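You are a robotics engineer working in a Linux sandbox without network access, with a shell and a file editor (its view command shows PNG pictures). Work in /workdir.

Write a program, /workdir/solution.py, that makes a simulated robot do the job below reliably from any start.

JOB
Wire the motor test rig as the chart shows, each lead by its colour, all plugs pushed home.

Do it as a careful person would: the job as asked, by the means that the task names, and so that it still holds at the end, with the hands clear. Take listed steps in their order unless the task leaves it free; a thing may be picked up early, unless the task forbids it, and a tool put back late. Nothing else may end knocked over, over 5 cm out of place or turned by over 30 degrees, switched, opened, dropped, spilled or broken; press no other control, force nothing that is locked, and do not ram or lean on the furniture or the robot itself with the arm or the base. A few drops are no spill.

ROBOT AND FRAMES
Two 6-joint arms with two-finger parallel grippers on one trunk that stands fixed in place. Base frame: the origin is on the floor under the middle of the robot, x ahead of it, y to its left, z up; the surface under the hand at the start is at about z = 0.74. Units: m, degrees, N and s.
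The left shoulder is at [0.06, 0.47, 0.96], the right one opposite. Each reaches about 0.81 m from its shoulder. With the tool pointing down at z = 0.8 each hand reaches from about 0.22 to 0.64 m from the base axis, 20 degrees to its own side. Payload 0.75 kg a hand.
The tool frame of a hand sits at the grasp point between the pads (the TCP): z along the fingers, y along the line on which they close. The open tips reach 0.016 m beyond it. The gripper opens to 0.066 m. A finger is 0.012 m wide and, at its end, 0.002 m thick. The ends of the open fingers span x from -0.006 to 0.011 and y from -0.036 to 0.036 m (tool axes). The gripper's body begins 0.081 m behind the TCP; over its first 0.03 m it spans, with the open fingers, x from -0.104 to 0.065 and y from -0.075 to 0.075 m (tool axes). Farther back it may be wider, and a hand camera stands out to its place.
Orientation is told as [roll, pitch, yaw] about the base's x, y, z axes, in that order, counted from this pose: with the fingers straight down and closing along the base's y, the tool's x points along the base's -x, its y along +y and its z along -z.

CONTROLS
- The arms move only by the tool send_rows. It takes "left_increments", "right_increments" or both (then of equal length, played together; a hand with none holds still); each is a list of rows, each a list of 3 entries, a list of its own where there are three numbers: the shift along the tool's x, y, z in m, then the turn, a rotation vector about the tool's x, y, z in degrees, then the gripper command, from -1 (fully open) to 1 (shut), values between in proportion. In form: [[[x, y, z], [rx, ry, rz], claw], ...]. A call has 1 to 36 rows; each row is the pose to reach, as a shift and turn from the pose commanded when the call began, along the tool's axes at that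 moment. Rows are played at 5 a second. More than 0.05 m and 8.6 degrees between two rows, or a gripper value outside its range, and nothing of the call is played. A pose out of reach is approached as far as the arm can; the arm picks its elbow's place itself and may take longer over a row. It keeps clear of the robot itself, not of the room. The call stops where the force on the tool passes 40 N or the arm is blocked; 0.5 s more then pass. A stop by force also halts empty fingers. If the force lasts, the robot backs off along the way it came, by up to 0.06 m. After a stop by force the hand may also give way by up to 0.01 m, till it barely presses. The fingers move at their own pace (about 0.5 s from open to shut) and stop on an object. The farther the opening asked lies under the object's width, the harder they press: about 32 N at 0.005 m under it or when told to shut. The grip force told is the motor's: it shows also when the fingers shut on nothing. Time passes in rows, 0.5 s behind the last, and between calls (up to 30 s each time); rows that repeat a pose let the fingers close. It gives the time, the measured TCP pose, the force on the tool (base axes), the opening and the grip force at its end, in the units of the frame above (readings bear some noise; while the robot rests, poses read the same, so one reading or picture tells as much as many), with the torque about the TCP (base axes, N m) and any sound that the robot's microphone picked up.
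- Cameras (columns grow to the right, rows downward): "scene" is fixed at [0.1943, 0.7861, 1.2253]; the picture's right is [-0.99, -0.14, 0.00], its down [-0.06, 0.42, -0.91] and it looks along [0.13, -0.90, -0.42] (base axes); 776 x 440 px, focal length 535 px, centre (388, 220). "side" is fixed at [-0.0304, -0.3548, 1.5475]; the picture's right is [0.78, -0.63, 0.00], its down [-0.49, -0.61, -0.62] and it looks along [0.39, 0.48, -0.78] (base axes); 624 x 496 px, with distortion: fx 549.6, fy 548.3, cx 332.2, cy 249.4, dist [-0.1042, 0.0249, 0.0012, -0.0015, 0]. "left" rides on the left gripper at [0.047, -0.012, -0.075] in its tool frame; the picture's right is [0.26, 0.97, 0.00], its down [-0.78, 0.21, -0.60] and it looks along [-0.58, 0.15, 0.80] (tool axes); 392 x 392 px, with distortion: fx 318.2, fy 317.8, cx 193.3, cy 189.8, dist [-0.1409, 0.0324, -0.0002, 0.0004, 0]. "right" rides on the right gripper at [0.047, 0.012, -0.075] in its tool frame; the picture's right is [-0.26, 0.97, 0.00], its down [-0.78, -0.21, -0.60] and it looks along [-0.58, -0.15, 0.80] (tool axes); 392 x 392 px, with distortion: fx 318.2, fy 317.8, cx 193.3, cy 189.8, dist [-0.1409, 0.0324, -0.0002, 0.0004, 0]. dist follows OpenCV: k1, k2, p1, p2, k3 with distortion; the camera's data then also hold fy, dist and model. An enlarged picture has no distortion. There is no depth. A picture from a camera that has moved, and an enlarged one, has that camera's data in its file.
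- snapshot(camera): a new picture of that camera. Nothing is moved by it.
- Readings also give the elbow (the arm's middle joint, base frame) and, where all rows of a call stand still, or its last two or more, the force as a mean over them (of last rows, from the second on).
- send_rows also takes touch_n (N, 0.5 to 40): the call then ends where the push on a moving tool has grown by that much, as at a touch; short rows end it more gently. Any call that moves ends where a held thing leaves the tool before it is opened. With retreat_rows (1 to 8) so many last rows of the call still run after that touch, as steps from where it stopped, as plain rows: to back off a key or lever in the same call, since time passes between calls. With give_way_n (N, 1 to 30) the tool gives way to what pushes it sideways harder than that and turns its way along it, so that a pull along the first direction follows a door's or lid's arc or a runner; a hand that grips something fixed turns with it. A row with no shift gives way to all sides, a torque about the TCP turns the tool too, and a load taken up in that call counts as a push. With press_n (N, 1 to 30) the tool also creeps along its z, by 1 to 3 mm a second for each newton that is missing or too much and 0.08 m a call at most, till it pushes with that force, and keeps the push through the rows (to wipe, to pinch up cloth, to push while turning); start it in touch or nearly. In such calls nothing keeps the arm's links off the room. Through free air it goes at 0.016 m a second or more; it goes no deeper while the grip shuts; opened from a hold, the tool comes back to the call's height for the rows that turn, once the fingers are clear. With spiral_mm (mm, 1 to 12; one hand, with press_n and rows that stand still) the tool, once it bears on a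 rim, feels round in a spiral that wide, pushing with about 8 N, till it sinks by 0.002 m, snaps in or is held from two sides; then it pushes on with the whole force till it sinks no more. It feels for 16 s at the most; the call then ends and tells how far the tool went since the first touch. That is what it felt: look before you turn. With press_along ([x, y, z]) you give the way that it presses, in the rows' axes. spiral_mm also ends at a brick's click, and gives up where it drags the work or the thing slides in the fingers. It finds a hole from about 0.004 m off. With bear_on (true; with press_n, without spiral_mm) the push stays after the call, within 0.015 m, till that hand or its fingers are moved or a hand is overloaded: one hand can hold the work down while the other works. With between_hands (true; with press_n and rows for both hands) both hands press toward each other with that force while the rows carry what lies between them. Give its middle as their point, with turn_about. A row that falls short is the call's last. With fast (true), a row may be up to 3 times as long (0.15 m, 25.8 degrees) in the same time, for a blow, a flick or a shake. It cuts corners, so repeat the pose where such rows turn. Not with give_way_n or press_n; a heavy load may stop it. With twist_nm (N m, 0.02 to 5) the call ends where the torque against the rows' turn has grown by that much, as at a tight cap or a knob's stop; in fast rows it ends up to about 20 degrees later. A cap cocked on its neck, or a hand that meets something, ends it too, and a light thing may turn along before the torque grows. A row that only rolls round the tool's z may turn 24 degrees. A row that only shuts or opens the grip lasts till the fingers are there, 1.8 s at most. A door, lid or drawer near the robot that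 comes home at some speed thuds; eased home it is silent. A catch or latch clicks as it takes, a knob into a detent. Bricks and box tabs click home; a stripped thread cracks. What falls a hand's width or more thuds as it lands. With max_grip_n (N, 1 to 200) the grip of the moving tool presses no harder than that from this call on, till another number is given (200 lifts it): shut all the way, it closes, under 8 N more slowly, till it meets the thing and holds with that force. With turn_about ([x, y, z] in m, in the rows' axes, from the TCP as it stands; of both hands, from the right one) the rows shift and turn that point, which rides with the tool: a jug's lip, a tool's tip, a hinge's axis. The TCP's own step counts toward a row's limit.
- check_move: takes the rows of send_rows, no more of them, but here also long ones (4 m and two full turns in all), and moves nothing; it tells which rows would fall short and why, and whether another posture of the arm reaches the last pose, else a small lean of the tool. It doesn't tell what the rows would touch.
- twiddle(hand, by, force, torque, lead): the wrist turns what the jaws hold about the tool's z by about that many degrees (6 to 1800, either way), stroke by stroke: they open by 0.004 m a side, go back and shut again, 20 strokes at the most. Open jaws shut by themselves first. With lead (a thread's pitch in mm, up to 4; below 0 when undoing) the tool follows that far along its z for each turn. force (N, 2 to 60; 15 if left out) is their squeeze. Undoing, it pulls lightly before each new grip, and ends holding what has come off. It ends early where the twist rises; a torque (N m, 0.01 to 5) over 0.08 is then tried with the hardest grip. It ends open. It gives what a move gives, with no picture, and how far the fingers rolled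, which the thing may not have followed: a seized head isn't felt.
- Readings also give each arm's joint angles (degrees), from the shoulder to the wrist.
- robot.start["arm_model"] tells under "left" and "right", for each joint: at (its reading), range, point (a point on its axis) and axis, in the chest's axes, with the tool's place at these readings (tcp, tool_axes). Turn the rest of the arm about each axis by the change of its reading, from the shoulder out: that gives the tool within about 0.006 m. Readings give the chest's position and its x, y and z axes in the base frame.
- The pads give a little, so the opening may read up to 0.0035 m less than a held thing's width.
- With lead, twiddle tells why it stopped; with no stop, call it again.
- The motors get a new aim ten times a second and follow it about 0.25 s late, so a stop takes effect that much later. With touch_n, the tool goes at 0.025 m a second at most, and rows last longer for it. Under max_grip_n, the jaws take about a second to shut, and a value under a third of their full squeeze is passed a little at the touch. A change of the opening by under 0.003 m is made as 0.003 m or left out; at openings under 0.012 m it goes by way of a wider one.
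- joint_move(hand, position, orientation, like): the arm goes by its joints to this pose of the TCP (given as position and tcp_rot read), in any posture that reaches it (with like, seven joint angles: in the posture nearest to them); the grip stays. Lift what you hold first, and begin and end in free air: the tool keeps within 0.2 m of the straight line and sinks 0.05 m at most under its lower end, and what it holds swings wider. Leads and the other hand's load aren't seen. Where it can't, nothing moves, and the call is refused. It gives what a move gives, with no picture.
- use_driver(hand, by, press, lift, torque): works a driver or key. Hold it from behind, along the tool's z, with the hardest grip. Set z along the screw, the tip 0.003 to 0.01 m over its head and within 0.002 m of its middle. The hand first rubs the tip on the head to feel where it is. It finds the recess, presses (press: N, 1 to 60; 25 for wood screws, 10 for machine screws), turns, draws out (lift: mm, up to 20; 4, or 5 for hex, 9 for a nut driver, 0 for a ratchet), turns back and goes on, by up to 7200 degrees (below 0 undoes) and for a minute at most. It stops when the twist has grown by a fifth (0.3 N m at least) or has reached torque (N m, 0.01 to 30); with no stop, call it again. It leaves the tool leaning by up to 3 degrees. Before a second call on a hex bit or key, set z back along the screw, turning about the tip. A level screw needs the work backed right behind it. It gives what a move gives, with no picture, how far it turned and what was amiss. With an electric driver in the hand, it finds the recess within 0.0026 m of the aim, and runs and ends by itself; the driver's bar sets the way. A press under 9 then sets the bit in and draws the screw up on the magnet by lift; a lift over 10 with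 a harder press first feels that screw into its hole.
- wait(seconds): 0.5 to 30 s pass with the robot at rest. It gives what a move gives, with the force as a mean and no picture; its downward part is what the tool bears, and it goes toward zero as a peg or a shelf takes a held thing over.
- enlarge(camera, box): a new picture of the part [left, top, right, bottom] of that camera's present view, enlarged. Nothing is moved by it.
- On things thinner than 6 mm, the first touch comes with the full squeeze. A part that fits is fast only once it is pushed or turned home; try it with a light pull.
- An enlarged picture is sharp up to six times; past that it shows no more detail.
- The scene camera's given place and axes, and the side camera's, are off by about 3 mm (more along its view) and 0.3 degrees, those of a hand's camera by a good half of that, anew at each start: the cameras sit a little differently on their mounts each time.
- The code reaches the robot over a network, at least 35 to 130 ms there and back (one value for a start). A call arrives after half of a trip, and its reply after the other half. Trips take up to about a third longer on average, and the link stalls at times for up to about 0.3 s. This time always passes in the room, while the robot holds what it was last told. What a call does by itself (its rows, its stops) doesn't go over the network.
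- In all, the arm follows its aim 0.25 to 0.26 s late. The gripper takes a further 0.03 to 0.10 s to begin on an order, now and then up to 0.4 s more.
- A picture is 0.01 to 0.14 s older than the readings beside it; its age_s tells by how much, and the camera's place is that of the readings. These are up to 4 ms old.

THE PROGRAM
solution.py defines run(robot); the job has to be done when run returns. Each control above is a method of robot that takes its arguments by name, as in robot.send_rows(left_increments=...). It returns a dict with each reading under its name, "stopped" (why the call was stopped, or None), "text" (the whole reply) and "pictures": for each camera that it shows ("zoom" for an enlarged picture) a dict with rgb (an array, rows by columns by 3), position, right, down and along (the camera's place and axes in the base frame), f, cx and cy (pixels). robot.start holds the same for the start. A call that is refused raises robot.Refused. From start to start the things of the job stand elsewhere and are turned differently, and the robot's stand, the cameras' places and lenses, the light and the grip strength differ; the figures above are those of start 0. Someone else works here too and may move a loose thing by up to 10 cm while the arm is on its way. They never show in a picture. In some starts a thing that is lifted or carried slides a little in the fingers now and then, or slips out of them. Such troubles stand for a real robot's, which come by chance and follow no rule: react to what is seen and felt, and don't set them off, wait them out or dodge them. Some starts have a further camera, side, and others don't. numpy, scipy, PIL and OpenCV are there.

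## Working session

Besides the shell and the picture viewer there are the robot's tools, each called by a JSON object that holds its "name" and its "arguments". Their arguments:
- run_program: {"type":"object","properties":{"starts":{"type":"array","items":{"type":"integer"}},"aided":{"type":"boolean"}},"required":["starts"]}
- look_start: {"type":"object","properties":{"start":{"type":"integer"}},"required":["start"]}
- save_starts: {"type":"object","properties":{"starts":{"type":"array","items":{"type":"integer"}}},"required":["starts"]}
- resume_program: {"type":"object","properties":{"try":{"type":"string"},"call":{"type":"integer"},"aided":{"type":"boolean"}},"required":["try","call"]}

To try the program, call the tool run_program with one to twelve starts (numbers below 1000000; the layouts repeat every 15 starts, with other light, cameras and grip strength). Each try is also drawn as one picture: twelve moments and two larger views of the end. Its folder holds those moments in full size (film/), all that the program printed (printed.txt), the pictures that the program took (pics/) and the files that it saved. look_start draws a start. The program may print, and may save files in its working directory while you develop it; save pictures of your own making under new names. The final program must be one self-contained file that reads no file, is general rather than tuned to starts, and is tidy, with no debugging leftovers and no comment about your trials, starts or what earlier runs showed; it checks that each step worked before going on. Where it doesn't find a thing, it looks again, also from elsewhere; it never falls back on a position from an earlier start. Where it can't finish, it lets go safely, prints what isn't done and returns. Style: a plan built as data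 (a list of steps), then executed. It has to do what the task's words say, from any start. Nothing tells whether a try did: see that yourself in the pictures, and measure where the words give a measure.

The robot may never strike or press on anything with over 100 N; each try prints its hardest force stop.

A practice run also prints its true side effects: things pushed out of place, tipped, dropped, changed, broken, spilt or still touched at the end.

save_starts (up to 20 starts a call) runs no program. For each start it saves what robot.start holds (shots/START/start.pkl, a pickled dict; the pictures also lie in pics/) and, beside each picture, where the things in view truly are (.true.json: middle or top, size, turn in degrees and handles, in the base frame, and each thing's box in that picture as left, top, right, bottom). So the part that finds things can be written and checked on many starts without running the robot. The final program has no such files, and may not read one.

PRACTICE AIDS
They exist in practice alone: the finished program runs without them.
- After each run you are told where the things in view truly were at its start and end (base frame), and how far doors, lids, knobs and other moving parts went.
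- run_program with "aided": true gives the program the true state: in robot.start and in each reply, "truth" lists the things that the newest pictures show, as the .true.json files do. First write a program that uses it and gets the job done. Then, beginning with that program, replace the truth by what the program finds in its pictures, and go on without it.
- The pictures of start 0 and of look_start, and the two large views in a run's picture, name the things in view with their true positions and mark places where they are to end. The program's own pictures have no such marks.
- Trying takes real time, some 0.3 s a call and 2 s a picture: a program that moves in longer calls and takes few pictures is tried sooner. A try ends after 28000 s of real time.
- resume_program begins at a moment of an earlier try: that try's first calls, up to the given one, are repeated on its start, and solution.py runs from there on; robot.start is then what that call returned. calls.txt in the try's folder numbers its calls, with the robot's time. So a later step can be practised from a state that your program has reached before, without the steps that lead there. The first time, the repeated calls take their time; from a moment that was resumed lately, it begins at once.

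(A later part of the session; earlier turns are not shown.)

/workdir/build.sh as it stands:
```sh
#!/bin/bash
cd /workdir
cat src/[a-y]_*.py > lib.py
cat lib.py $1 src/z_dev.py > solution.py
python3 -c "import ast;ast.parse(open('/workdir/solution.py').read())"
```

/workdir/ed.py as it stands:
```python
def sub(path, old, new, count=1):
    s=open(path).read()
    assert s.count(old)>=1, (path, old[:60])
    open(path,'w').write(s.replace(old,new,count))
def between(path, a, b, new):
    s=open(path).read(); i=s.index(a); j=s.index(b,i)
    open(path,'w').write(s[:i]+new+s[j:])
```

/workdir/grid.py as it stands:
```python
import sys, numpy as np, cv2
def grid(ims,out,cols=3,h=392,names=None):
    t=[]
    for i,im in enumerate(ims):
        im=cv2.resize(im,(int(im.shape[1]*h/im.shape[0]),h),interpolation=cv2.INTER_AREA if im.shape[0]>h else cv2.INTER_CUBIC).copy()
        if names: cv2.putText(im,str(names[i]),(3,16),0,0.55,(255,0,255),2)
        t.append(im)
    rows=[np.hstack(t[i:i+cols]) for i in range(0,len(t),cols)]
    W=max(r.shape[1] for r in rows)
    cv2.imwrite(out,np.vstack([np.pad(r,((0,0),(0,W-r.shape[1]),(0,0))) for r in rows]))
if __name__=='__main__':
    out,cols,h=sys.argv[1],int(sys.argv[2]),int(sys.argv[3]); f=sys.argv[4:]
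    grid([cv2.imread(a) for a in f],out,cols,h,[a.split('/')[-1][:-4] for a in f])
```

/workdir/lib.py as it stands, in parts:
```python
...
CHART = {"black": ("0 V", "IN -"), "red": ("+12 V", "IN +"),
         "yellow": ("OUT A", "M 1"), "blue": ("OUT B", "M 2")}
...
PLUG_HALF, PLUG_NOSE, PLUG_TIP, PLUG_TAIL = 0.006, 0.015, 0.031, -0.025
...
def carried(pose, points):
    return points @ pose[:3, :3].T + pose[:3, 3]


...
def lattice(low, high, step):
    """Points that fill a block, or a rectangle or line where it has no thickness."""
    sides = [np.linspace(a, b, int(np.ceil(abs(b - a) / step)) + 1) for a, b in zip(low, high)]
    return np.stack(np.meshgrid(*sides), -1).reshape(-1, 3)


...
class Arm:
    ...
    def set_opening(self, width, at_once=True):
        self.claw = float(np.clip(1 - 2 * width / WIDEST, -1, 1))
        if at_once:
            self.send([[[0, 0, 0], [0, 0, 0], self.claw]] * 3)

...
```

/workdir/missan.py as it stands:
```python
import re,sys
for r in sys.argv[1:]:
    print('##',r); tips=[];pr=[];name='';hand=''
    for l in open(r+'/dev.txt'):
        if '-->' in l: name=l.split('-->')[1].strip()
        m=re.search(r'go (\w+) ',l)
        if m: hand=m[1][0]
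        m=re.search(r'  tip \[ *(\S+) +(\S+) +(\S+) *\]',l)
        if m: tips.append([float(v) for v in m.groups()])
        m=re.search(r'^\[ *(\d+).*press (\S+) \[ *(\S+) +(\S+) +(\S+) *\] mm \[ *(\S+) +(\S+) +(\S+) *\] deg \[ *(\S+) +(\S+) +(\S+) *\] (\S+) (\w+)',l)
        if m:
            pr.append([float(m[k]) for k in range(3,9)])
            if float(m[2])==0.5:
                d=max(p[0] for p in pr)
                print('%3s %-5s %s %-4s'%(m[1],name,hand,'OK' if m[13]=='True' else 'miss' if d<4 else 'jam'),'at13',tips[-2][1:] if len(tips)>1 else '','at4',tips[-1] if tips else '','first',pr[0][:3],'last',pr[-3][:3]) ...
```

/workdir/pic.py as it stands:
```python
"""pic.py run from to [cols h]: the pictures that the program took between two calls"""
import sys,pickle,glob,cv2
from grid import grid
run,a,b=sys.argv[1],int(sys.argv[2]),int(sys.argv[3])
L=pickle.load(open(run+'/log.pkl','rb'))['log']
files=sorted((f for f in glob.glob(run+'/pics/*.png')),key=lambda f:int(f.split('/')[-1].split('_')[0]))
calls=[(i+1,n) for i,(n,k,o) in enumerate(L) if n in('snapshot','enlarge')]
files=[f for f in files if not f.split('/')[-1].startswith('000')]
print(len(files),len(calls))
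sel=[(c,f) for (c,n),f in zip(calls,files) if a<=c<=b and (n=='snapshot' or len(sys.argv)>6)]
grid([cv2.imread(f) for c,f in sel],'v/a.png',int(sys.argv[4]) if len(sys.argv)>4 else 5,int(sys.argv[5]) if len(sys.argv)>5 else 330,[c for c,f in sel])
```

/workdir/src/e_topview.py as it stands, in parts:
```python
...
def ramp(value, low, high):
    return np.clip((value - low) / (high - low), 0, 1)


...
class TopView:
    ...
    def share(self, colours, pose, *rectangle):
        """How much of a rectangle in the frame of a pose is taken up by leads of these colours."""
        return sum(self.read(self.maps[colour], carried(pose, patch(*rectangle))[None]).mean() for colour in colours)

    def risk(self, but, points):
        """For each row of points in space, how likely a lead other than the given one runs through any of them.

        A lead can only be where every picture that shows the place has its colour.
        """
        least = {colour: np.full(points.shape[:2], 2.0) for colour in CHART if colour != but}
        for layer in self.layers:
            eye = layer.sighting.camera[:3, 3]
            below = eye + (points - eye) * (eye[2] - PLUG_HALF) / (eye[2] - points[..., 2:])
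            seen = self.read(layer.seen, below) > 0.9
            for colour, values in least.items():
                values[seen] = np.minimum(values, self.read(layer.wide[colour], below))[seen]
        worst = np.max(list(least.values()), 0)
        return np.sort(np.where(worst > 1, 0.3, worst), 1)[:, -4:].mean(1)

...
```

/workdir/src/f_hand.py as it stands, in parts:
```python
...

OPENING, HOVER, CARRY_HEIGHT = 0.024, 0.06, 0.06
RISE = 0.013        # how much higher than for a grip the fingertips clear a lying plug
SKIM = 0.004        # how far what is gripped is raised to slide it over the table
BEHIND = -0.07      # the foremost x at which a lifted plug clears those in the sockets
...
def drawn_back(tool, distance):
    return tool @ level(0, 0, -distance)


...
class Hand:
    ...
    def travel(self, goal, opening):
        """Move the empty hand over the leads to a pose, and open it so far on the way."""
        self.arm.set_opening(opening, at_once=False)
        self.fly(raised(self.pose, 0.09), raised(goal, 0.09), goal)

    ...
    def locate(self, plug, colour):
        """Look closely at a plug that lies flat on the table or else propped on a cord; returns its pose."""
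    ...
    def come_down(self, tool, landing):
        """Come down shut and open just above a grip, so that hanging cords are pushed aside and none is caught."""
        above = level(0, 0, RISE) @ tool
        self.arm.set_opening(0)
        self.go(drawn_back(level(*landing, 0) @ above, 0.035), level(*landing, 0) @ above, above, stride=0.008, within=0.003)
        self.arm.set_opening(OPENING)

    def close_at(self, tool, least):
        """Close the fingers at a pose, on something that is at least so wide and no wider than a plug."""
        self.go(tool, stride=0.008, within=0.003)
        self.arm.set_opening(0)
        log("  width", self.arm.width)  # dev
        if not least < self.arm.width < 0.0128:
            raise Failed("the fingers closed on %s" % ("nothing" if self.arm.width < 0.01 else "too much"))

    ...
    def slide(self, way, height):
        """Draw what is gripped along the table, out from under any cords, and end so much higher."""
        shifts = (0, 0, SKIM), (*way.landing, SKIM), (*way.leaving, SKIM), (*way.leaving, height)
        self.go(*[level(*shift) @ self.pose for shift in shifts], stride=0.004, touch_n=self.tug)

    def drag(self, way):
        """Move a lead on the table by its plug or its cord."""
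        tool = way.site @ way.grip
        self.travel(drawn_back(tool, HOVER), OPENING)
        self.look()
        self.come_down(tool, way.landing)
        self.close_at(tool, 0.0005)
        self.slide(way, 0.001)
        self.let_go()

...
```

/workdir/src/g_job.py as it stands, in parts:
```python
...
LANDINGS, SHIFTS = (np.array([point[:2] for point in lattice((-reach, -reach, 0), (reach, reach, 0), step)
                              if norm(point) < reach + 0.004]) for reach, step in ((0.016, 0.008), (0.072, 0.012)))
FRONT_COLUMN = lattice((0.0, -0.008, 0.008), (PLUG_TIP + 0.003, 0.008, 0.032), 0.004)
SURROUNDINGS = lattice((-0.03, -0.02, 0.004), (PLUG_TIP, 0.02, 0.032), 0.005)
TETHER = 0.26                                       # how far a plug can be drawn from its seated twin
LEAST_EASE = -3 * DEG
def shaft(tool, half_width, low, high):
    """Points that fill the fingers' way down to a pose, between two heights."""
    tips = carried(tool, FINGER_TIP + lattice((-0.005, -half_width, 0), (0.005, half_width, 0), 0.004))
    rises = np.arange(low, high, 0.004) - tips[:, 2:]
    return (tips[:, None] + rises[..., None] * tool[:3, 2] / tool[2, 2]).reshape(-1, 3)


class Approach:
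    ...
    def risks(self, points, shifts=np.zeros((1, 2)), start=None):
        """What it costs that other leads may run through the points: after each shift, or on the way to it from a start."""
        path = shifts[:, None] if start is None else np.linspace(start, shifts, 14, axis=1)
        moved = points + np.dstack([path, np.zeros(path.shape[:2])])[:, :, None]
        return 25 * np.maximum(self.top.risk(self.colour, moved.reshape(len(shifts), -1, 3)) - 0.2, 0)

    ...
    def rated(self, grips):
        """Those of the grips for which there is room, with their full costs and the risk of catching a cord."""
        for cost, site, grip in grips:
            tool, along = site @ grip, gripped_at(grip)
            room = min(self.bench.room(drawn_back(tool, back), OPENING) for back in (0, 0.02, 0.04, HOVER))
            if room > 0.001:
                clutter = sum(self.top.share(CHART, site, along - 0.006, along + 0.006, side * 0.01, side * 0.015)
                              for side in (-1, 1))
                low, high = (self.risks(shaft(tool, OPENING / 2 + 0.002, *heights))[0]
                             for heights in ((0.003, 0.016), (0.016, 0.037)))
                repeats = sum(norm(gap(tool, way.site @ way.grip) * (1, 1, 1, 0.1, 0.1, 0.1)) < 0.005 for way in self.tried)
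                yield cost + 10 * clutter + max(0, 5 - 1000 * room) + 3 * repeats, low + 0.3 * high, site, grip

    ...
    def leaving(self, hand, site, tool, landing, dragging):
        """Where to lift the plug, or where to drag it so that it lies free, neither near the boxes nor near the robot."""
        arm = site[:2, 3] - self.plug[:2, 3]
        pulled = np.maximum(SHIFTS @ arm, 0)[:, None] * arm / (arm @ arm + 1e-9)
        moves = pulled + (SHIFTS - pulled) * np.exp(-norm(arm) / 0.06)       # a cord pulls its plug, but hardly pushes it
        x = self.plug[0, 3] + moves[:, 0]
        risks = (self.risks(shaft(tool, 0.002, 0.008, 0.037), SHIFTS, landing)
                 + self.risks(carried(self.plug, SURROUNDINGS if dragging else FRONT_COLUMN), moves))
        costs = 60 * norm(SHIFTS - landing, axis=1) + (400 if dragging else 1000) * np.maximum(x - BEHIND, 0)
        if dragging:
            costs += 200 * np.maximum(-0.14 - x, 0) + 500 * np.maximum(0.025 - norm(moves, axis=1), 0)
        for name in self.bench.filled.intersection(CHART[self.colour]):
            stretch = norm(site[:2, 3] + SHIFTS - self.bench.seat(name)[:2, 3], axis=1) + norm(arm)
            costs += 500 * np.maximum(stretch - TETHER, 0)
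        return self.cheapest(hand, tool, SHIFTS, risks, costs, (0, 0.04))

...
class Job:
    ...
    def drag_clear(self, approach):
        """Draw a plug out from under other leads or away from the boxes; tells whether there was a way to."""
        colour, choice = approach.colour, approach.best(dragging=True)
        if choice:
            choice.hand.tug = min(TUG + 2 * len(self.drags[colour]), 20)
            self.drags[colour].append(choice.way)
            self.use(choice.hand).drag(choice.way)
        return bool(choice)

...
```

```bash
cd /workdir && python3 - <<'E'
from ed import *
p='src/e_topview.py'
sub(p,'''    def risk(self, but, points):
        """For each row of points in space, how likely a lead other than the given one runs through any of them.

        A lead can only be where every picture that shows the place has its colour.
        """
        least = {colour: np.full(points.shape[:2], 2.0) for colour in CHART if colour != but}
''','''    def risk(self, but, points, filled):
        """For each row of points in space, how likely a lead other than the given one runs through any of them.

        A lead can only be where every picture that shows the place has its colour, and near the boxes
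        not low down if its sockets are filled.
        """
        high = points[..., 2] > 0.018 * ramp(points[..., 0], -0.11, -0.085)
        least = {colour: 2.0 * (high | (not filled.issuperset(CHART[colour]))) for colour in CHART if colour != but}
''')
p='src/f_hand.py'
sub(p,"OPENING, HOVER, CARRY_HEIGHT = 0.024, 0.06, 0.06\n","OPENING, HOVER, CARRY_HEIGHT = 0.024, 0.06, 0.06\nSLIT = 0.02         # the opening with which the fingers go down beside a lying plug\n")
sub(p,'''stride=0.008, within=0.003)
        self.arm.set_opening(OPENING)
''','''stride=0.008, within=0.003)
        self.arm.set_opening(SLIT)
''')
between(p,'''        tool = way.site @ way.grip
        self.travel(drawn_back(tool''',"        self.slide(way, 0.001)",'''        site = way.site
        self.travel(drawn_back(site @ way.grip, HOVER), OPENING)
        with suppress(Misread):
            site = self.locate(site, colour) if site[2, 3] >= PLUG_HALF else site
        self.come_down(site @ way.grip, way.landing)
        self.close_at(site @ way.grip, 0.0005)
''')
sub(p,"def drag(self, way):","def drag(self, way, colour):")
p='src/g_job.py'
sub(p,".drag(choice.way)",".drag(choice.way, colour)")
sub(p,"moved.reshape(len(shifts), -1, 3)) - 0.2, 0)","moved.reshape(len(shifts), -1, 3), self.bench.filled) - 0.2, 0)")
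sub(p,'''FRONT_COLUMN = lattice((0.0, -0.008, 0.008), (PLUG_TIP + 0.003, 0.008, 0.032), 0.004)
SURROUNDINGS = lattice((-0.03, -0.02, 0.004), (PLUG_TIP, 0.02, 0.032), 0.005)
''','''ABOVE_NOSE = lattice((0.0, -0.008, 0.008), (PLUG_TIP + 0.003, 0.008, 0.032), 0.004)
AT_WAIST = lattice((-0.014, -0.015, 0.002), (0.008, 0.015, 0.012), 0.005)
SURROUNDINGS = lattice((-0.03, -0.022, 0.004), (PLUG_TIP, 0.022, 0.032), 0.005)
''')
sub(p,'''                clutter = sum(self.top.share(CHART, site, along - 0.006, along + 0.006, side * 0.01, side * 0.015)
                              for side in (-1, 1))
                low, high = (self.risks(shaft(tool, OPENING / 2 + 0.002, *heights))[0]''','''                inner = 0.009 if site is self.plug else 0.005
                clutter = sum(self.top.share(CHART, site, along - 0.008, along + 0.008, side * inner, side * 0.014)
                              for side in (-1, 1))
                low, high = (self.risks(shaft(tool, SLIT / 2 + 0.002, *heights))[0]''')
sub(p,"yield cost + 10 * clutter","yield cost + 20 * clutter")
between(p,"        pulled = np.maximum(","        costs = 60 *",'''        pulled = np.maximum(SHIFTS @ arm, 0)[:, None] * arm / (arm @ arm + 1e-9)
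        bend = 40 * norm(arm) ** 3          # how far the cord bends aside before the plug follows
        moves = pulled + (SHIFTS - pulled) * np.maximum(1 - bend / (norm(SHIFTS - pulled, axis=1)[:, None] + 1e-9), 0)
        x = self.plug[0, 3] + moves[:, 0]
        zones = ((0.4, ABOVE_NOSE), (0.4, AT_WAIST), (0.2, SURROUNDINGS)) if dragging else ((1, ABOVE_NOSE),)
        risks = (self.risks(shaft(tool, 0.002, 0.008, 0.037), SHIFTS, landing)
                 + sum(weight * self.risks(carried(self.plug, zone), moves) for weight, zone in zones))
''')
E
./build.sh /dev/null; python3 chtest.py 019_start11:310:blue 019_start10:352:yellow 019_start10:367:yellow 019_start10:389:yellow 019_start11:407:yellow 019_start13:116:black 019_start13:133:black 019_start13:304:blue 019_start13:324:blue 019_start1:254:black 019_start10:156:black 019_start11:163:black | sed 's/  */ /g; s/\.0\([],]\)/\1/g; s/ score.*//' | paste - - - | cut -c1-230
```

```text
019_start11:310:blue choose [-121.3 -46.6] 60 ('-12.3 r[10.9, 0, 0] right tilt 10 along 2', [0, 0], [0, 12])	019_start11:310:blue choose drag [-121.3 -46.6] 60 ('-3.7 r[8, 0, 0] right tilt -5 along -0', [0, 0], [-12, 24])	 0.4s 4.
019_start10:352:yellow choose [ -48.6 -239.4] -52 ('-12.7 r[6, 0, 0] right tilt 40 along -3', [-8, -8], [-24, -12])	019_start10:352:yellow choose drag [ -48.6 -239.4] -52 ('-10.8 r[6, 0, 0] right tilt 25 along -39', [-8, -8], [-24
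019_start10:367:yellow choose [ -24. -257.9] -33 None	019_start10:367:yellow choose drag [ -24. -257.9] -33 ('-9.5 r[6, 0, 0] right tilt 35 along -39', [0, -8], [-48, -12])	 0.1s 1.6s
019_start10:389:yellow choose [ -9.6 -285. ] -47 None	019_start10:389:yellow choose drag [ -9.6 -285. ] -47 ('-16.5 r[0, 0, 4.1] right tilt 10 along -120', [0, 0], [0, 72])	 0.1s 1.5s
019_start11:407:yellow choose [ 26.2 -110.5] -33 None	019_start11:407:yellow choose drag [ 26.2 -110.5] -33 ('-37.2 r[6, 0, 1.7] right tilt 35 along -100', [0, 8], [-72, -24])	 0.1s 2.0s
019_start13:116:black choose [-177.2 73.1] -64 ('-43.6 r[26, 0, 0] left tilt 15 along 2', [-8, 0], [-12, -12])	019_start13:116:black choose drag [-177.2 73.1] -64 ('-11.4 r[0, 0, 9.3] right tilt -25 along -65', [0, 0], [60, 24])	 
019_start13:133:black choose [-181.8 73.3] -89 ('-11.7 r[6, 0, 0] left tilt 10 along 2', [0, 0], [0, -12])	019_start13:133:black choose drag [-181.8 73.3] -89 ('-2.1 r[0, 0, 0] right tilt -10 along 0', [0, 0], [36, -60])	 0.4s 4.8
019_start13:304:blue choose [-105.3 -35.7] 51 ('-23.8 r[17.3, 0, 0] right tilt 10 along 2', [0, 0], [0, 12])	019_start13:304:blue choose drag [-105.3 -35.7] 51 ('-16.9 r[0, 0, 20] right tilt 10 along -107', [0, 0], [12, -36])	 0.2
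019_start13:324:blue choose [-140. -41.9] 81 ('5.3 r[0, 0, 0] right tilt 25 along 2', [0, 0], [0, 0])	019_start13:324:blue choose drag [-140. -41.9] 81 ('7.0 r[0, 0, 0] right tilt 10 along -0', [0, 0], [12, 36])	 0.2s 0.9s
019_start1:254:black choose [-29.5 64.1] -24 ('-4.4 r[3.2, 0.6, 0] left tilt 20 along -3', [-8, 8], [-48, 36])	019_start1:254:black choose drag [-29.5 64.1] -24 ('-8.4 r[6, 0, 0] left tilt 10 along -39', [0, 8], [-36, 48])	 1.6s 2
019_start10:156:black choose [-92.4 44.5] -44 ('1.6 r[0, 0, 0] left tilt 25 along -3', [0, 0], [0, 0])	019_start10:156:black choose drag [-92.4 44.5] -44 ('1.2 r[0, 0, 0] left tilt 10 along -0', [0, 0], [12, -24])	 0.4s 0.6s
019_start11:163:black choose [-80.9 50.5] -49 ('7.4 r[0, 0, 0] left tilt 30 along -3', [0, 0], [0, 12])	019_start11:163:black choose drag [-80.9 50.5] -49 ('2.3 r[0, 0, 4] left tilt 10 along -39', [0, 0], [-12, 24])	 0.2s 5.8s
```

View /workdir/v/a.png

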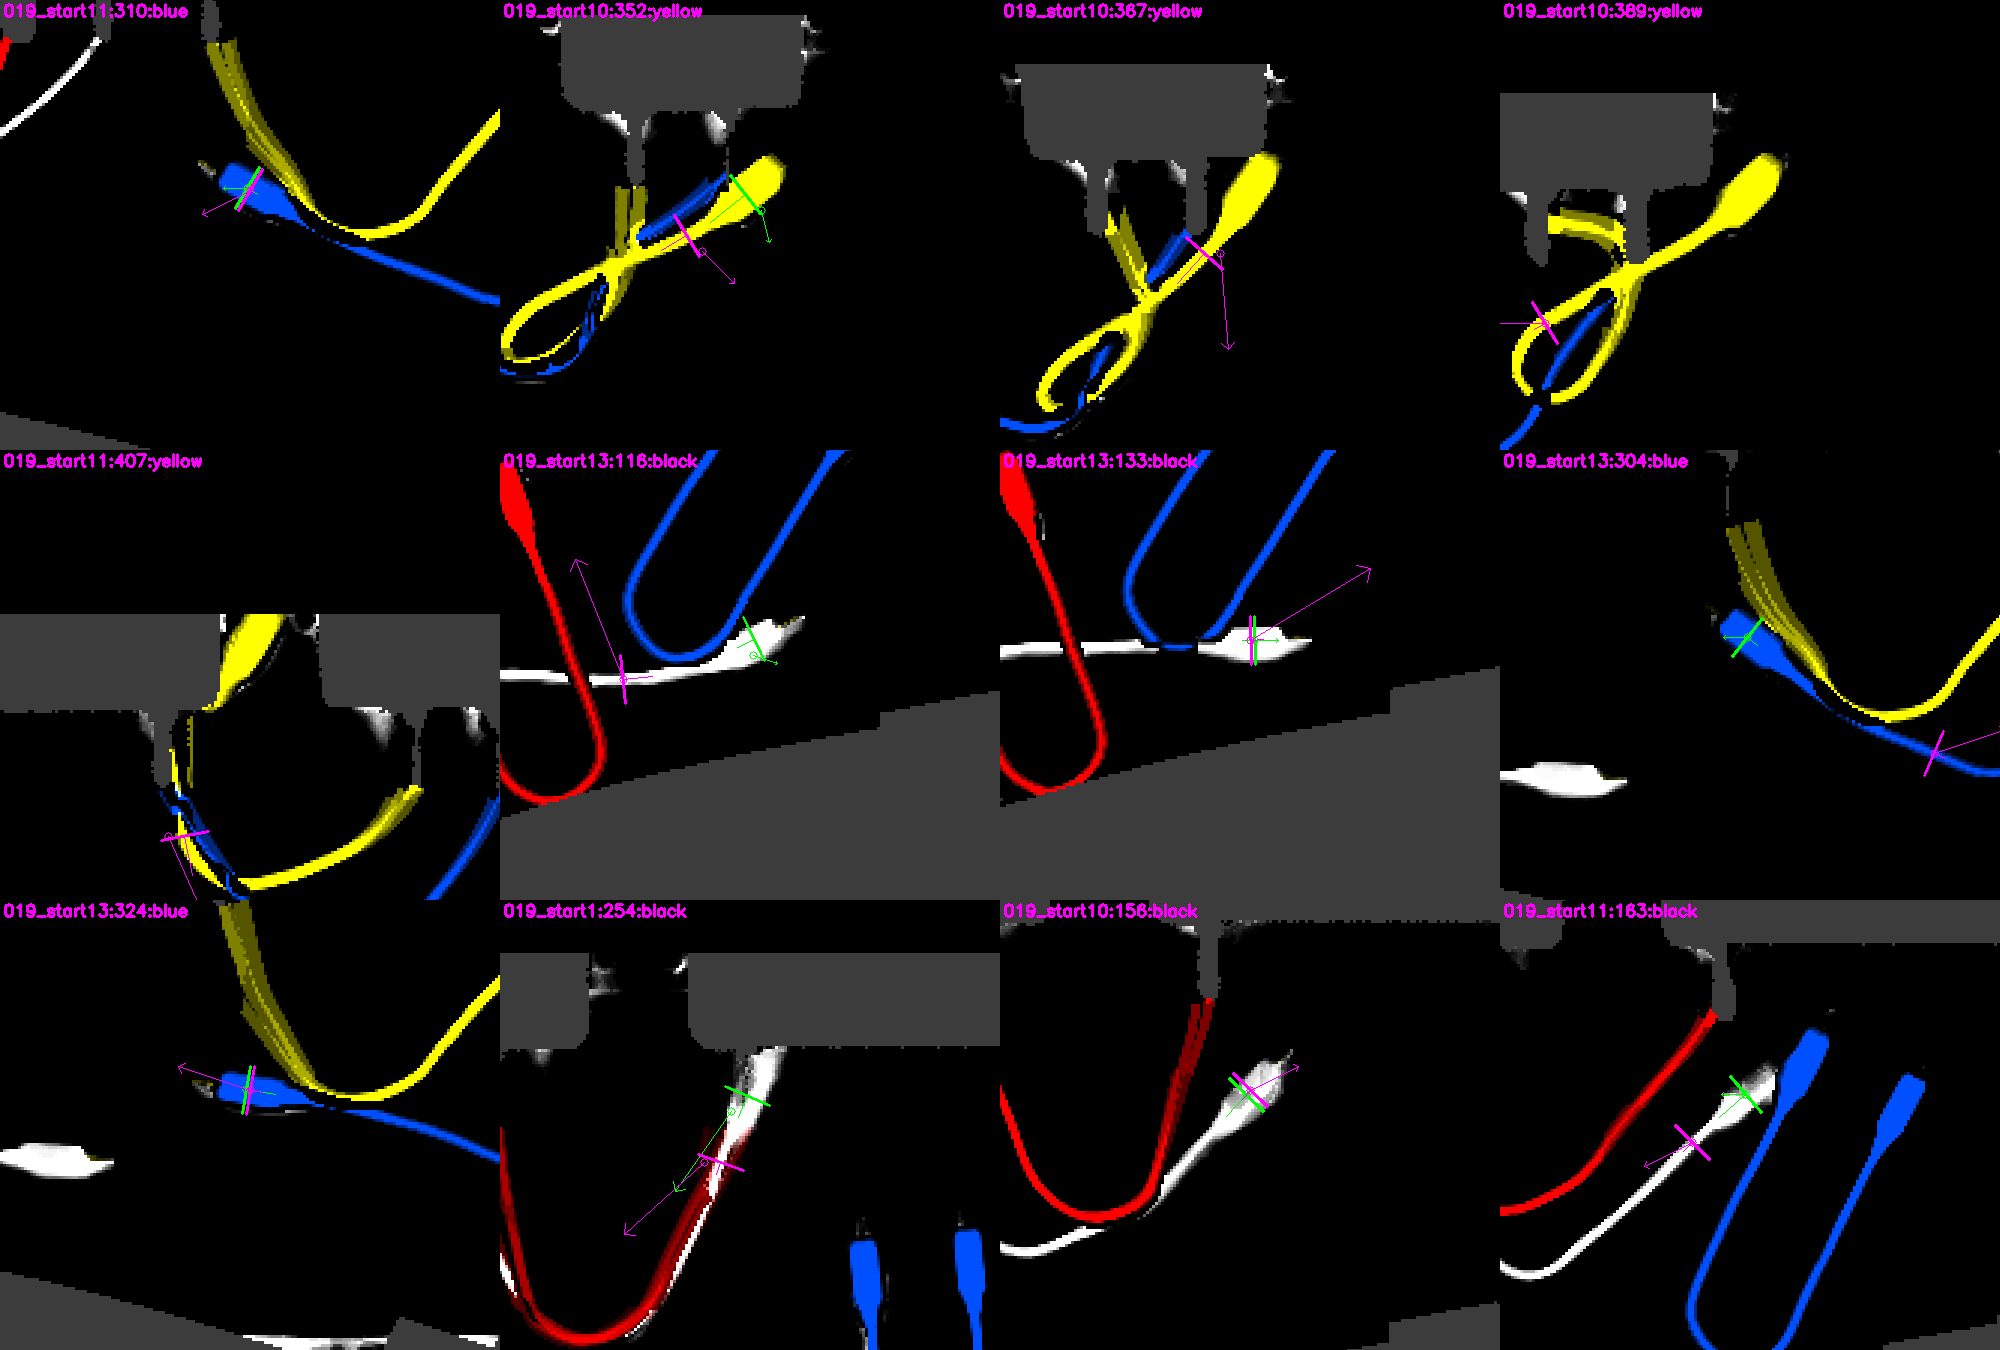

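```bash
cd /workdir && sed -i 's/^TETHER = 0.26 /TETHER = 0.3  /' src/g_job.py && ./build.sh /dev/null && cp solution.py v/solution_020.py
```

```text
(no output)
```

{"name": "run_program", "arguments": {"starts": [11,10,13], "aided": true}}

```text
start 11: the program ran to its end; ended at 666 s after 419 calls; force stops 0; side effects: none; picture: runs/020_start11/film.png
truly, at the start (base frame, m): black test lead middle [0.27, 0.046, 0.744]; black banana plug middle [0.373, 0.061, 0.746], turned -92.0 degrees; black banana plug middle [0.355, 0.006, 0.746], turned -96.0 degrees; red test lead middle [0.306, 0.198, 0.743]; red banana plug middle [0.403, 0.218, 0.746], turned -94.0 degrees; red banana plug middle [0.4, 0.166, 0.746], turned -94.0 degrees; yellow test lead middle [0.327, -0.269, 0.743]; yellow banana plug middle [0.419, -0.231, 0.746], turned -83.0 degrees; yellow banana plug middle [0.425, -0.283, 0.746], turned -83.0 degrees; blue test lead middle [0.301, -0.019, 0.743]; blue banana plug middle [0.397, -0.038, 0.746], turned -117.0 degrees; blue banana plug middle [0.375, -0.086, 0.746], turned -118.0 degrees; wiring chart middle [0.66, -0.03, 0.873], turned -91.0 degrees; blue resistor block middle [0.362, -0.548, 0.765], turned -90.0 degrees; transistor block middle [0.432, -0.548, 0.766], turned -90.0 degrees; capacitor block middle [0.362, -0.6, 0.766], turned -90.0 degrees
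truly, at the end (base frame, m): black test lead middle [0.374, 0.063, 0.761]; black banana plug middle [0.45, 0.167, 0.774], turned -90.0 degrees; black banana plug middle [0.45, -0.036, 0.774], turned -90.0 degrees; red test lead middle [0.36, 0.072, 0.757]; red banana plug middle [0.45, 0.123, 0.774], turned -90.0 degrees; red banana plug middle [0.45, 0.006, 0.774], turned -90.0 degrees; yellow test lead middle [0.365, -0.164, 0.758]; yellow banana plug middle [0.45, -0.084, 0.774], turned -90.0 degrees; yellow banana plug middle [0.45, -0.243, 0.774], turned -90.0 degrees; blue test lead middle [0.365, -0.207, 0.76]; blue banana plug middle [0.45, -0.126, 0.774], turned -90.0 degrees; blue banana plug middle [0.45, -0.287, 0.774], turned -90.0 degrees; blue resistor block middle [0.362, -0.548, 0.765], turned -90.0 degrees; capacitor block middle [0.362, -0.6, 0.766], turned -90.0 degrees; transistor block middle [0.432, -0.548, 0.766], turned -90.0 degrees; block holder middle [0.397, -0.6, 0.748], turned -90.0 degrees

start 10: the program ran to its end; ended at 605 s after 379 calls; force stops 0; side effects: none; picture: runs/020_start10/film.png
truly, at the start (base frame, m): black test lead middle [0.363, -0.048, 0.743]; black banana plug middle [0.422, 0.03, 0.746], turned -52.0 degrees; black banana plug middle [0.454, -0.011, 0.746], turned -52.0 degrees; red test lead middle [0.311, 0.178, 0.743]; red banana plug middle [0.41, 0.175, 0.746], turned -108.0 degrees; red banana plug middle [0.394, 0.125, 0.746], turned -108.0 degrees; yellow test lead middle [0.387, -0.222, 0.744]; yellow banana plug middle [0.485, -0.241, 0.746], turned -114.0 degrees; yellow banana plug middle [0.464, -0.281, 0.746], turned -114.0 degrees; blue test lead middle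 [0.381, -0.193, 0.745]; blue banana plug middle [0.435, -0.119, 0.746], turned -61.0 degrees; blue banana plug middle [0.486, -0.164, 0.746], turned -62.0 degrees
truly, at the end (base frame, m): black test lead middle [0.425, 0.116, 0.76]; black banana plug middle [0.5, 0.217, 0.774], turned -90.0 degrees; black banana plug middle [0.5, 0.014, 0.774], turned -90.0 degrees; red test lead middle [0.41, 0.116, 0.758]; red banana plug middle [0.5, 0.173, 0.774], turned -90.0 degrees; red banana plug middle [0.5, 0.056, 0.774], turned -90.0 degrees; yellow test lead middle [0.414, -0.113, 0.76]; yellow banana plug middle [0.5, -0.034, 0.774], turned -90.0 degrees; yellow banana plug middle [0.5, -0.193, 0.774], turned -90.0 degrees; blue test lead middle [0.415, -0.157, 0.762]; blue banana plug middle [0.5, -0.076, 0.774], turned -90.0 degrees; blue banana plug middle [0.5, -0.237, 0.774], turned 95.0 degrees; blue resistor block middle [0.412, -0.498, 0.765], turned -90.0 degrees; capacitor block middle [0.412, -0.55, 0.766], turned -90.0 degrees; transistor block middle [0.482, -0.498, 0.766], turned -90.0 degrees; lamp block middle [0.412, -0.602, 0.768], turned -90.0 degrees

start 13: the program ran to its end; ended at 893 s after 489 calls; force stops 0; side effects: none; picture: runs/020_start13/film.png
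truly, at the start (base frame, m): black test lead middle [0.265, 0.052, 0.744]; black banana plug middle [0.358, 0.017, 0.746], turned -125.0 degrees; black banana plug middle [0.326, -0.025, 0.746], turned -125.0 degrees; red test lead middle [0.267, 0.117, 0.744]; red banana plug middle [0.345, 0.181, 0.746], turned -63.0 degrees; red banana plug middle [0.361, 0.133, 0.746], turned -64.0 degrees; yellow test lead middle [0.318, -0.362, 0.743]; yellow banana plug middle [0.384, -0.288, 0.746], turned -57.0 degrees; yellow banana plug middle [0.412, -0.331, 0.746], turned -57.0 degrees; blue test lead middle [0.333, 0.03, 0.743]; blue banana plug middle [0.428, 0.001, 0.746], turned -123.0 degrees; blue banana plug middle [0.4, -0.042, 0.746], turned -123.0 degrees; wiring chart middle [0.646, -0.089, 0.873], turned -89.0 degrees; blue resistor block middle [0.362, -0.548, 0.765], turned -90.0 degrees
truly, at the end (base frame, m): black test lead middle [0.374, 0.063, 0.764]; black banana plug middle [0.45, 0.167, 0.774], turned -90.0 degrees; black banana plug middle [0.45, -0.036, 0.774], turned -90.0 degrees; red test lead middle [0.36, 0.063, 0.757]; red banana plug middle [0.45, 0.123, 0.774], turned -90.0 degrees; red banana plug middle [0.45, 0.006, 0.774], turned -90.0 degrees; yellow test lead middle [0.371, -0.175, 0.757]; yellow banana plug middle [0.45, -0.084, 0.774], turned -90.0 degrees; yellow banana plug middle [0.45, -0.243, 0.774], turned -90.0 degrees; blue test lead middle [0.368, -0.2, 0.757]; blue banana plug middle [0.45, -0.126, 0.774], turned -90.0 degrees; blue banana plug middle [0.45, -0.287, 0.774], turned -90.0 degrees; blue resistor block middle [0.362, -0.548, 0.765], turned -90.0 degrees; capacitor block middle [0.362, -0.6, 0.766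], turned -90.0 degrees; transistor block middle [0.432, -0.548, 0.766], turned -90.0 degrees; block holder middle [0.397, -0.6, 0.748], turned -90.0 degrees
```

```bash
cd /workdir; cat > brief.sh <<'E'
#!/bin/bash
# compact story of a run
for r in "$@"; do echo "##### $r"; grep -E "plan|FAILED|STOP|TEXT|-->|relay|Trace|choose|Error" $r/dev.txt | grep -v "heard: snap\|stops so far" | sed -e 's/array//g; s/  */ /g; s/\.0\([],]\)/\1/g; s/ along//; s/ tilt//; s/choose //; s/r\[0, 0, 0\] //; s/, \[0, 0\], \[0, 0\]//; s/ *[0-9]*s\]/]/; s/[(),'"'"']//g' | cut -c1-130 | uniq | awk '/-->/{printf " %s %s %s", $(NF-2)=="-->"?$(NF-2):"", $(NF-1), $NF; next} {printf "\n%s", $0} END{print ""}'; done
E
./brief.sh runs/020_*; python3 missan.py runs/020_* | grep -v OK
```

```text
##### runs/020_start10

[ 37] plan red black yellow blue
[ 43] [-104.8 186.3] -17 4.7 r[0.8 0 0] left 20 -3
[ 43] [-121.3 137. ] -16 4.5 r[0.4 0 0] left 30 2 [0 0] [0 12] --> IN +
[ 80] [-97.7 180.1] 48 9.3 left 30 -3 --> +12 V
[121] [-92.1 39.3] 38 -1.2 left 25 -3 [0 0] [0 -12]
[121] [-61. -2.4] 39 -3.4 right 35 -3 [0 0] [-12 0] --> 0 V
[161] [-95.4 63.9] -59 -24.4 r[7.2 0 0] left 35 2 [0 -8] [0 -24] --> IN -
[196] [ -28.8 -230.8] -23 1.6 right 30 -3 [0 0] [-48 0]
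[196] [ -48.7 -270.9] -24 8.3 right 30 -3 [0 0] [-24 0] --> OUT A
[230] [ -83.5 -235.3] -55 7.6 right 30 -3 [0 0] [0 12] --> M 1
[268] [-71.6 -90.2] 21 9.3 right 30 -3
[268] [ -57.4 -140.5] -5 7.5 right 30 -3 [0 0] [-12 0] --> M 2
[321] [ -68.6 -102.4] 41 7.0 right 25 -3 [0 0] [-12 0] --> OUT B
##### runs/020_start11

[ 37] plan red black yellow blue
[ 39] [-63.3 278.1] -4 7.5 left 25 -3 [0 0] [-12 12]
[ 39] [-66.6 226.1] -2 8.6 left 30 -3 [0 0] [-12 12] --> IN +
[ 77] [-81.7 233.6] 54 8.2 left 30 -3 --> +12 V
[117] [-93. 121.] -3 8.9 left 30 -3
[117] [-111.3 64.2] -7 -13.6 r[8.7 0 0] right 10 2 [0 0] [12 -12] --> 0 V
[168] [-65.4 40.8] -50 -18.1 r[7.5 0 0] left 30 -8 [0 0] [-36 36] --> IN -
[209] [ -46.4 -171.5] 8 4.5 right 20 -3 [0 0] [-24 0]
[209] [ -40. -223.4] 7 -0.1 right 15 -3 [0 0] [-36 0] --> OUT A
[244] [ -63.3 -185.3] -46 2.8 right 30 -3 [0 0] [-12 0] --> M 1
[283] [-68.8 22.3] -29 -2.0 r[6 0 0] right 30 -3 [0 0] [-12 -12]
[283] [-87.8 -25.2] -30 5.9 right 25 -3 [0 0] [-12 24] --> M 2
[345] [-119.6 -50.7] 59 -26.5 r[25.8 0 0] right 20 2 [0 0] [0 12]
[345] drag [-119.6 -50.7] 59 -1.4 r[0 0 4] right 10 -94 [0 0] [12 60]
[361] [-103.4 -19.4] 75 2.4 r[1.3 0 0] right 25 2 --> OUT B
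##### runs/020_start13

[ 37] plan red black yellow blue
[ 43] [-120.6 238.6] 28 10.0 left 30 -3
[ 43] [-104.3 190.8] 26 9.7 left 30 -3 --> IN +
[ 81] [-118.5 225.2] 65 9.5 left 30 -3 --> +12 V
[132] [-107.1 78.1] -36 -45.7 r[26 0 14.5] left 15 -3 [-8 -8] [0 -12]
[132] [-138.1 36.3] -35 0.6 r[0.1 0 0] right 25 -3 [0 0] [-12 -12] --> IN -
[174] [-117.7 71.7] 23 -39.1 r[17.9 0 20] left 10 -3
[174] drag [-117.7 71.7] 23 3.5 right 10 -39 [0 0] [-12 -72]
[182] STOP stopped in row 9 right hand: the force on the tool changed by as much as was asked; the commanded pose now lies on the 
[182] FAILED connect [black] the right arm was stopped
[201] [-127.9 84.2] 59 -20.6 r[0 0 20] left 10 -8
[201] drag [-127.9 84.2] 59 3.2 right 10 -39 [0 0] [-12 -72]
[218] [-153.2 35. ] 91 -25.5 r[2.5 0 6.3] left 10 2 [0 0] [12 12] --> 0 V
[236] FAILED connect [black] the plug sits badly in the fingers
[251] [-144.8 48. ] 71 -6.3 left 10 -3 --> 0 V
[294] [ -81.5 -229.2] 34 1.7 right 10 -3
[294] [ -53. -273.5] 33 -3.9 right 10 -3 [0 0] [-24 0] --> OUT A
[332] [ -87.4 -195.3] -58 1.5 right 30 2 --> M 1
[374] [-61.5 48.8] 46 -8.5 right 15 2 [0 0] [-72 -12]
[374] [-23.2 -6.7] 44 None
[374] drag [-23.2 -6.7] 44 -11.7 r[0 0 5] right 10 -67 [0 0] [-36 -60]
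[389] [-86.8 7.2] 46 5.4 right 25 -3 [0 0] [-12 -12]
[389] [-54.4 -64.7] 36 -1.7 right 20 -3 [0 0] [-24 0] --> M 2
[430] [-59.8 -5.9] 60 -17.0 r[6 0 0] right 30 -8 [0 8] [-36 0] --> OUT B
## runs/020_start10
299 M 2   r miss at13 [-0.1, -1.5] at4 [-4.1, -1.1, 1.1] first [1.5, 0.7, -2.0] last [1.7, 0.7, -2.3]
## runs/020_start11
317 M 2   r jam  at13 [0.5, -0.9] at4 [-4.0, 0.8, -0.9] first [3.5, -0.5, 0.1] last [12.8, 0.4, 0.0]
## runs/020_start13
```

```bash
cd /workdir && cat > seg.sh <<'E'
#!/bin/bash
awk -F'[][]' -v a=$2 -v b=$3 '{split($2,t," "); if (t[1]>=a && t[1]<=b) print}' runs/$1/dev.txt | grep -v " fit \| cand " | sed 's/  */ /g; s/\[ /[/g; s/ \]/]/g; s/ mm / /g; s/ deg / /g' | cut -c1-${4:-150}
E
chmod +x seg.sh; ./seg.sh 020_start13 175 184 260;  ./seg.sh 020_start13 226 236; grep width runs/020_*/dev.txt | awk '{printf "%s ", $NF}'; python3 -c "
import cv2
from grid import grid
a=cv2.imread('runs/020_start10/film.png'); cv2.imwrite('v/b.png',cv2.resize(a[600:,:],None,fx=1.2,fy=1.2))"; python3 pic.py runs/020_start13 168 236 7 270
```

```text
[175 322s] go right [-160.7 47.9 76.7] miss [0.6 2.8 7.] [0.9 -0.1 0.6] [64. 38. 83. -8. 51. 29.] [-0.6 -0.5 1.3]
[177 326s] go right [-152.2 53.9 30.6] miss [5.1 0.3 2.6] [0.5 -0.1 -0.5] [64. 44. 82. -8. 47. 28.] [-0.8 -2. 1.9]
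[178 327s] go right [-152.2 53.9 30.6] miss [-0.4 -1. -0.7] [-0. 0. -0.] [64. 44. 81. -8. 47. 28.] [-1.3 -1.9 0.8]
[180 330s] go right [-152.2 53.9 17.6] miss [-1.2 1.4 -1.2] [0.5 0.2 -0.] [64. 45. 81. -8. 46. 29.] [-1.1 -3. 11.9]
[181 332s] width 0.0017
[182 334s] STOP stopped in row 9 (right hand): the force on the tool changed by as much as was asked; the commanded pose now lies on the row's line, as far along as the tool got
[182 334s] FAILED connect ['black'] the right arm was stopped
[184 337s] go right [-163.1 46.9 80.5] miss [0.8 0.4 5.6] [0.5 -0.2 0.2] [65. 37. 84. -8. 51. 29.] [1.6 3.4 -2.]
[228 447s] flat 0.79 propped 0.80 [1. 0.1 -0.5] [0.4 -1.3 -0.] deg
[228 447s] lying 0.79 tint 0.79 [-0.1 0.9 -0.4] [0. 0. 0.] z 4.2 TRUE[-2 1 -4] 1
[229 449s] go left [-154.6 36.9 18.4] miss [-0.3 0.3 -6.] [0.4 0.1 -0.] [67. 63. 43. -9. 81. 156.] [-3.1 5.6 0.2]
[230 450s] go left [-154.6 36.9 18.4] miss [-0.2 -0.2 -0.4] [0.1 -0.1 0.] [67. 64. 42. -9. 81. 156.] [-2.9 4.4 1.2]
[231 452s] width 0.0109
[232 456s] go left [-142.2 48.7 48.6] miss [1.5 1.4 2.9] [-0.2 -0. 0.7] [66. 60. 45. -9. 82. 154.] [2.1 -4.4 -1.3]
[233 456s] held 0.88 [1. 0.1 0.5] [-0.1 -0.3 0.4] TRUE[-2 0 -3] 0
[234 470s] go left [-55.8 227. 47.1] miss [0.5 -0.5 -4.6] [0.3 -0.1 -0.1] [46. 32. 100. -14. 40. 50.] [-2.2 1.9 0.7]
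[236 470s] held 0.95 [0.1 0.1 -0.1] [-0. -0.2 0.1] TRUE[-2 1 -3] 1
[236 470s] tip [-26. 0.2 3.5] [-0.3 0. 0.2] True True
[236 470s] FAILED connect ['black'] the plug sits badly in the fingers
0.0109 0.0109 0.0109 0.0109 0.0109 0.0109 0.0109 0.0109 0.0109 0.0109 0.0109 0.0109 0.0109 0.0109 0.0109 0.0022 0.0109 0.0109 0.0109 0.0109 0.0017 0.0013 0.0109 0.0109 0.0109 0.0109 0.002 0.0109 0.0109 171 171
```

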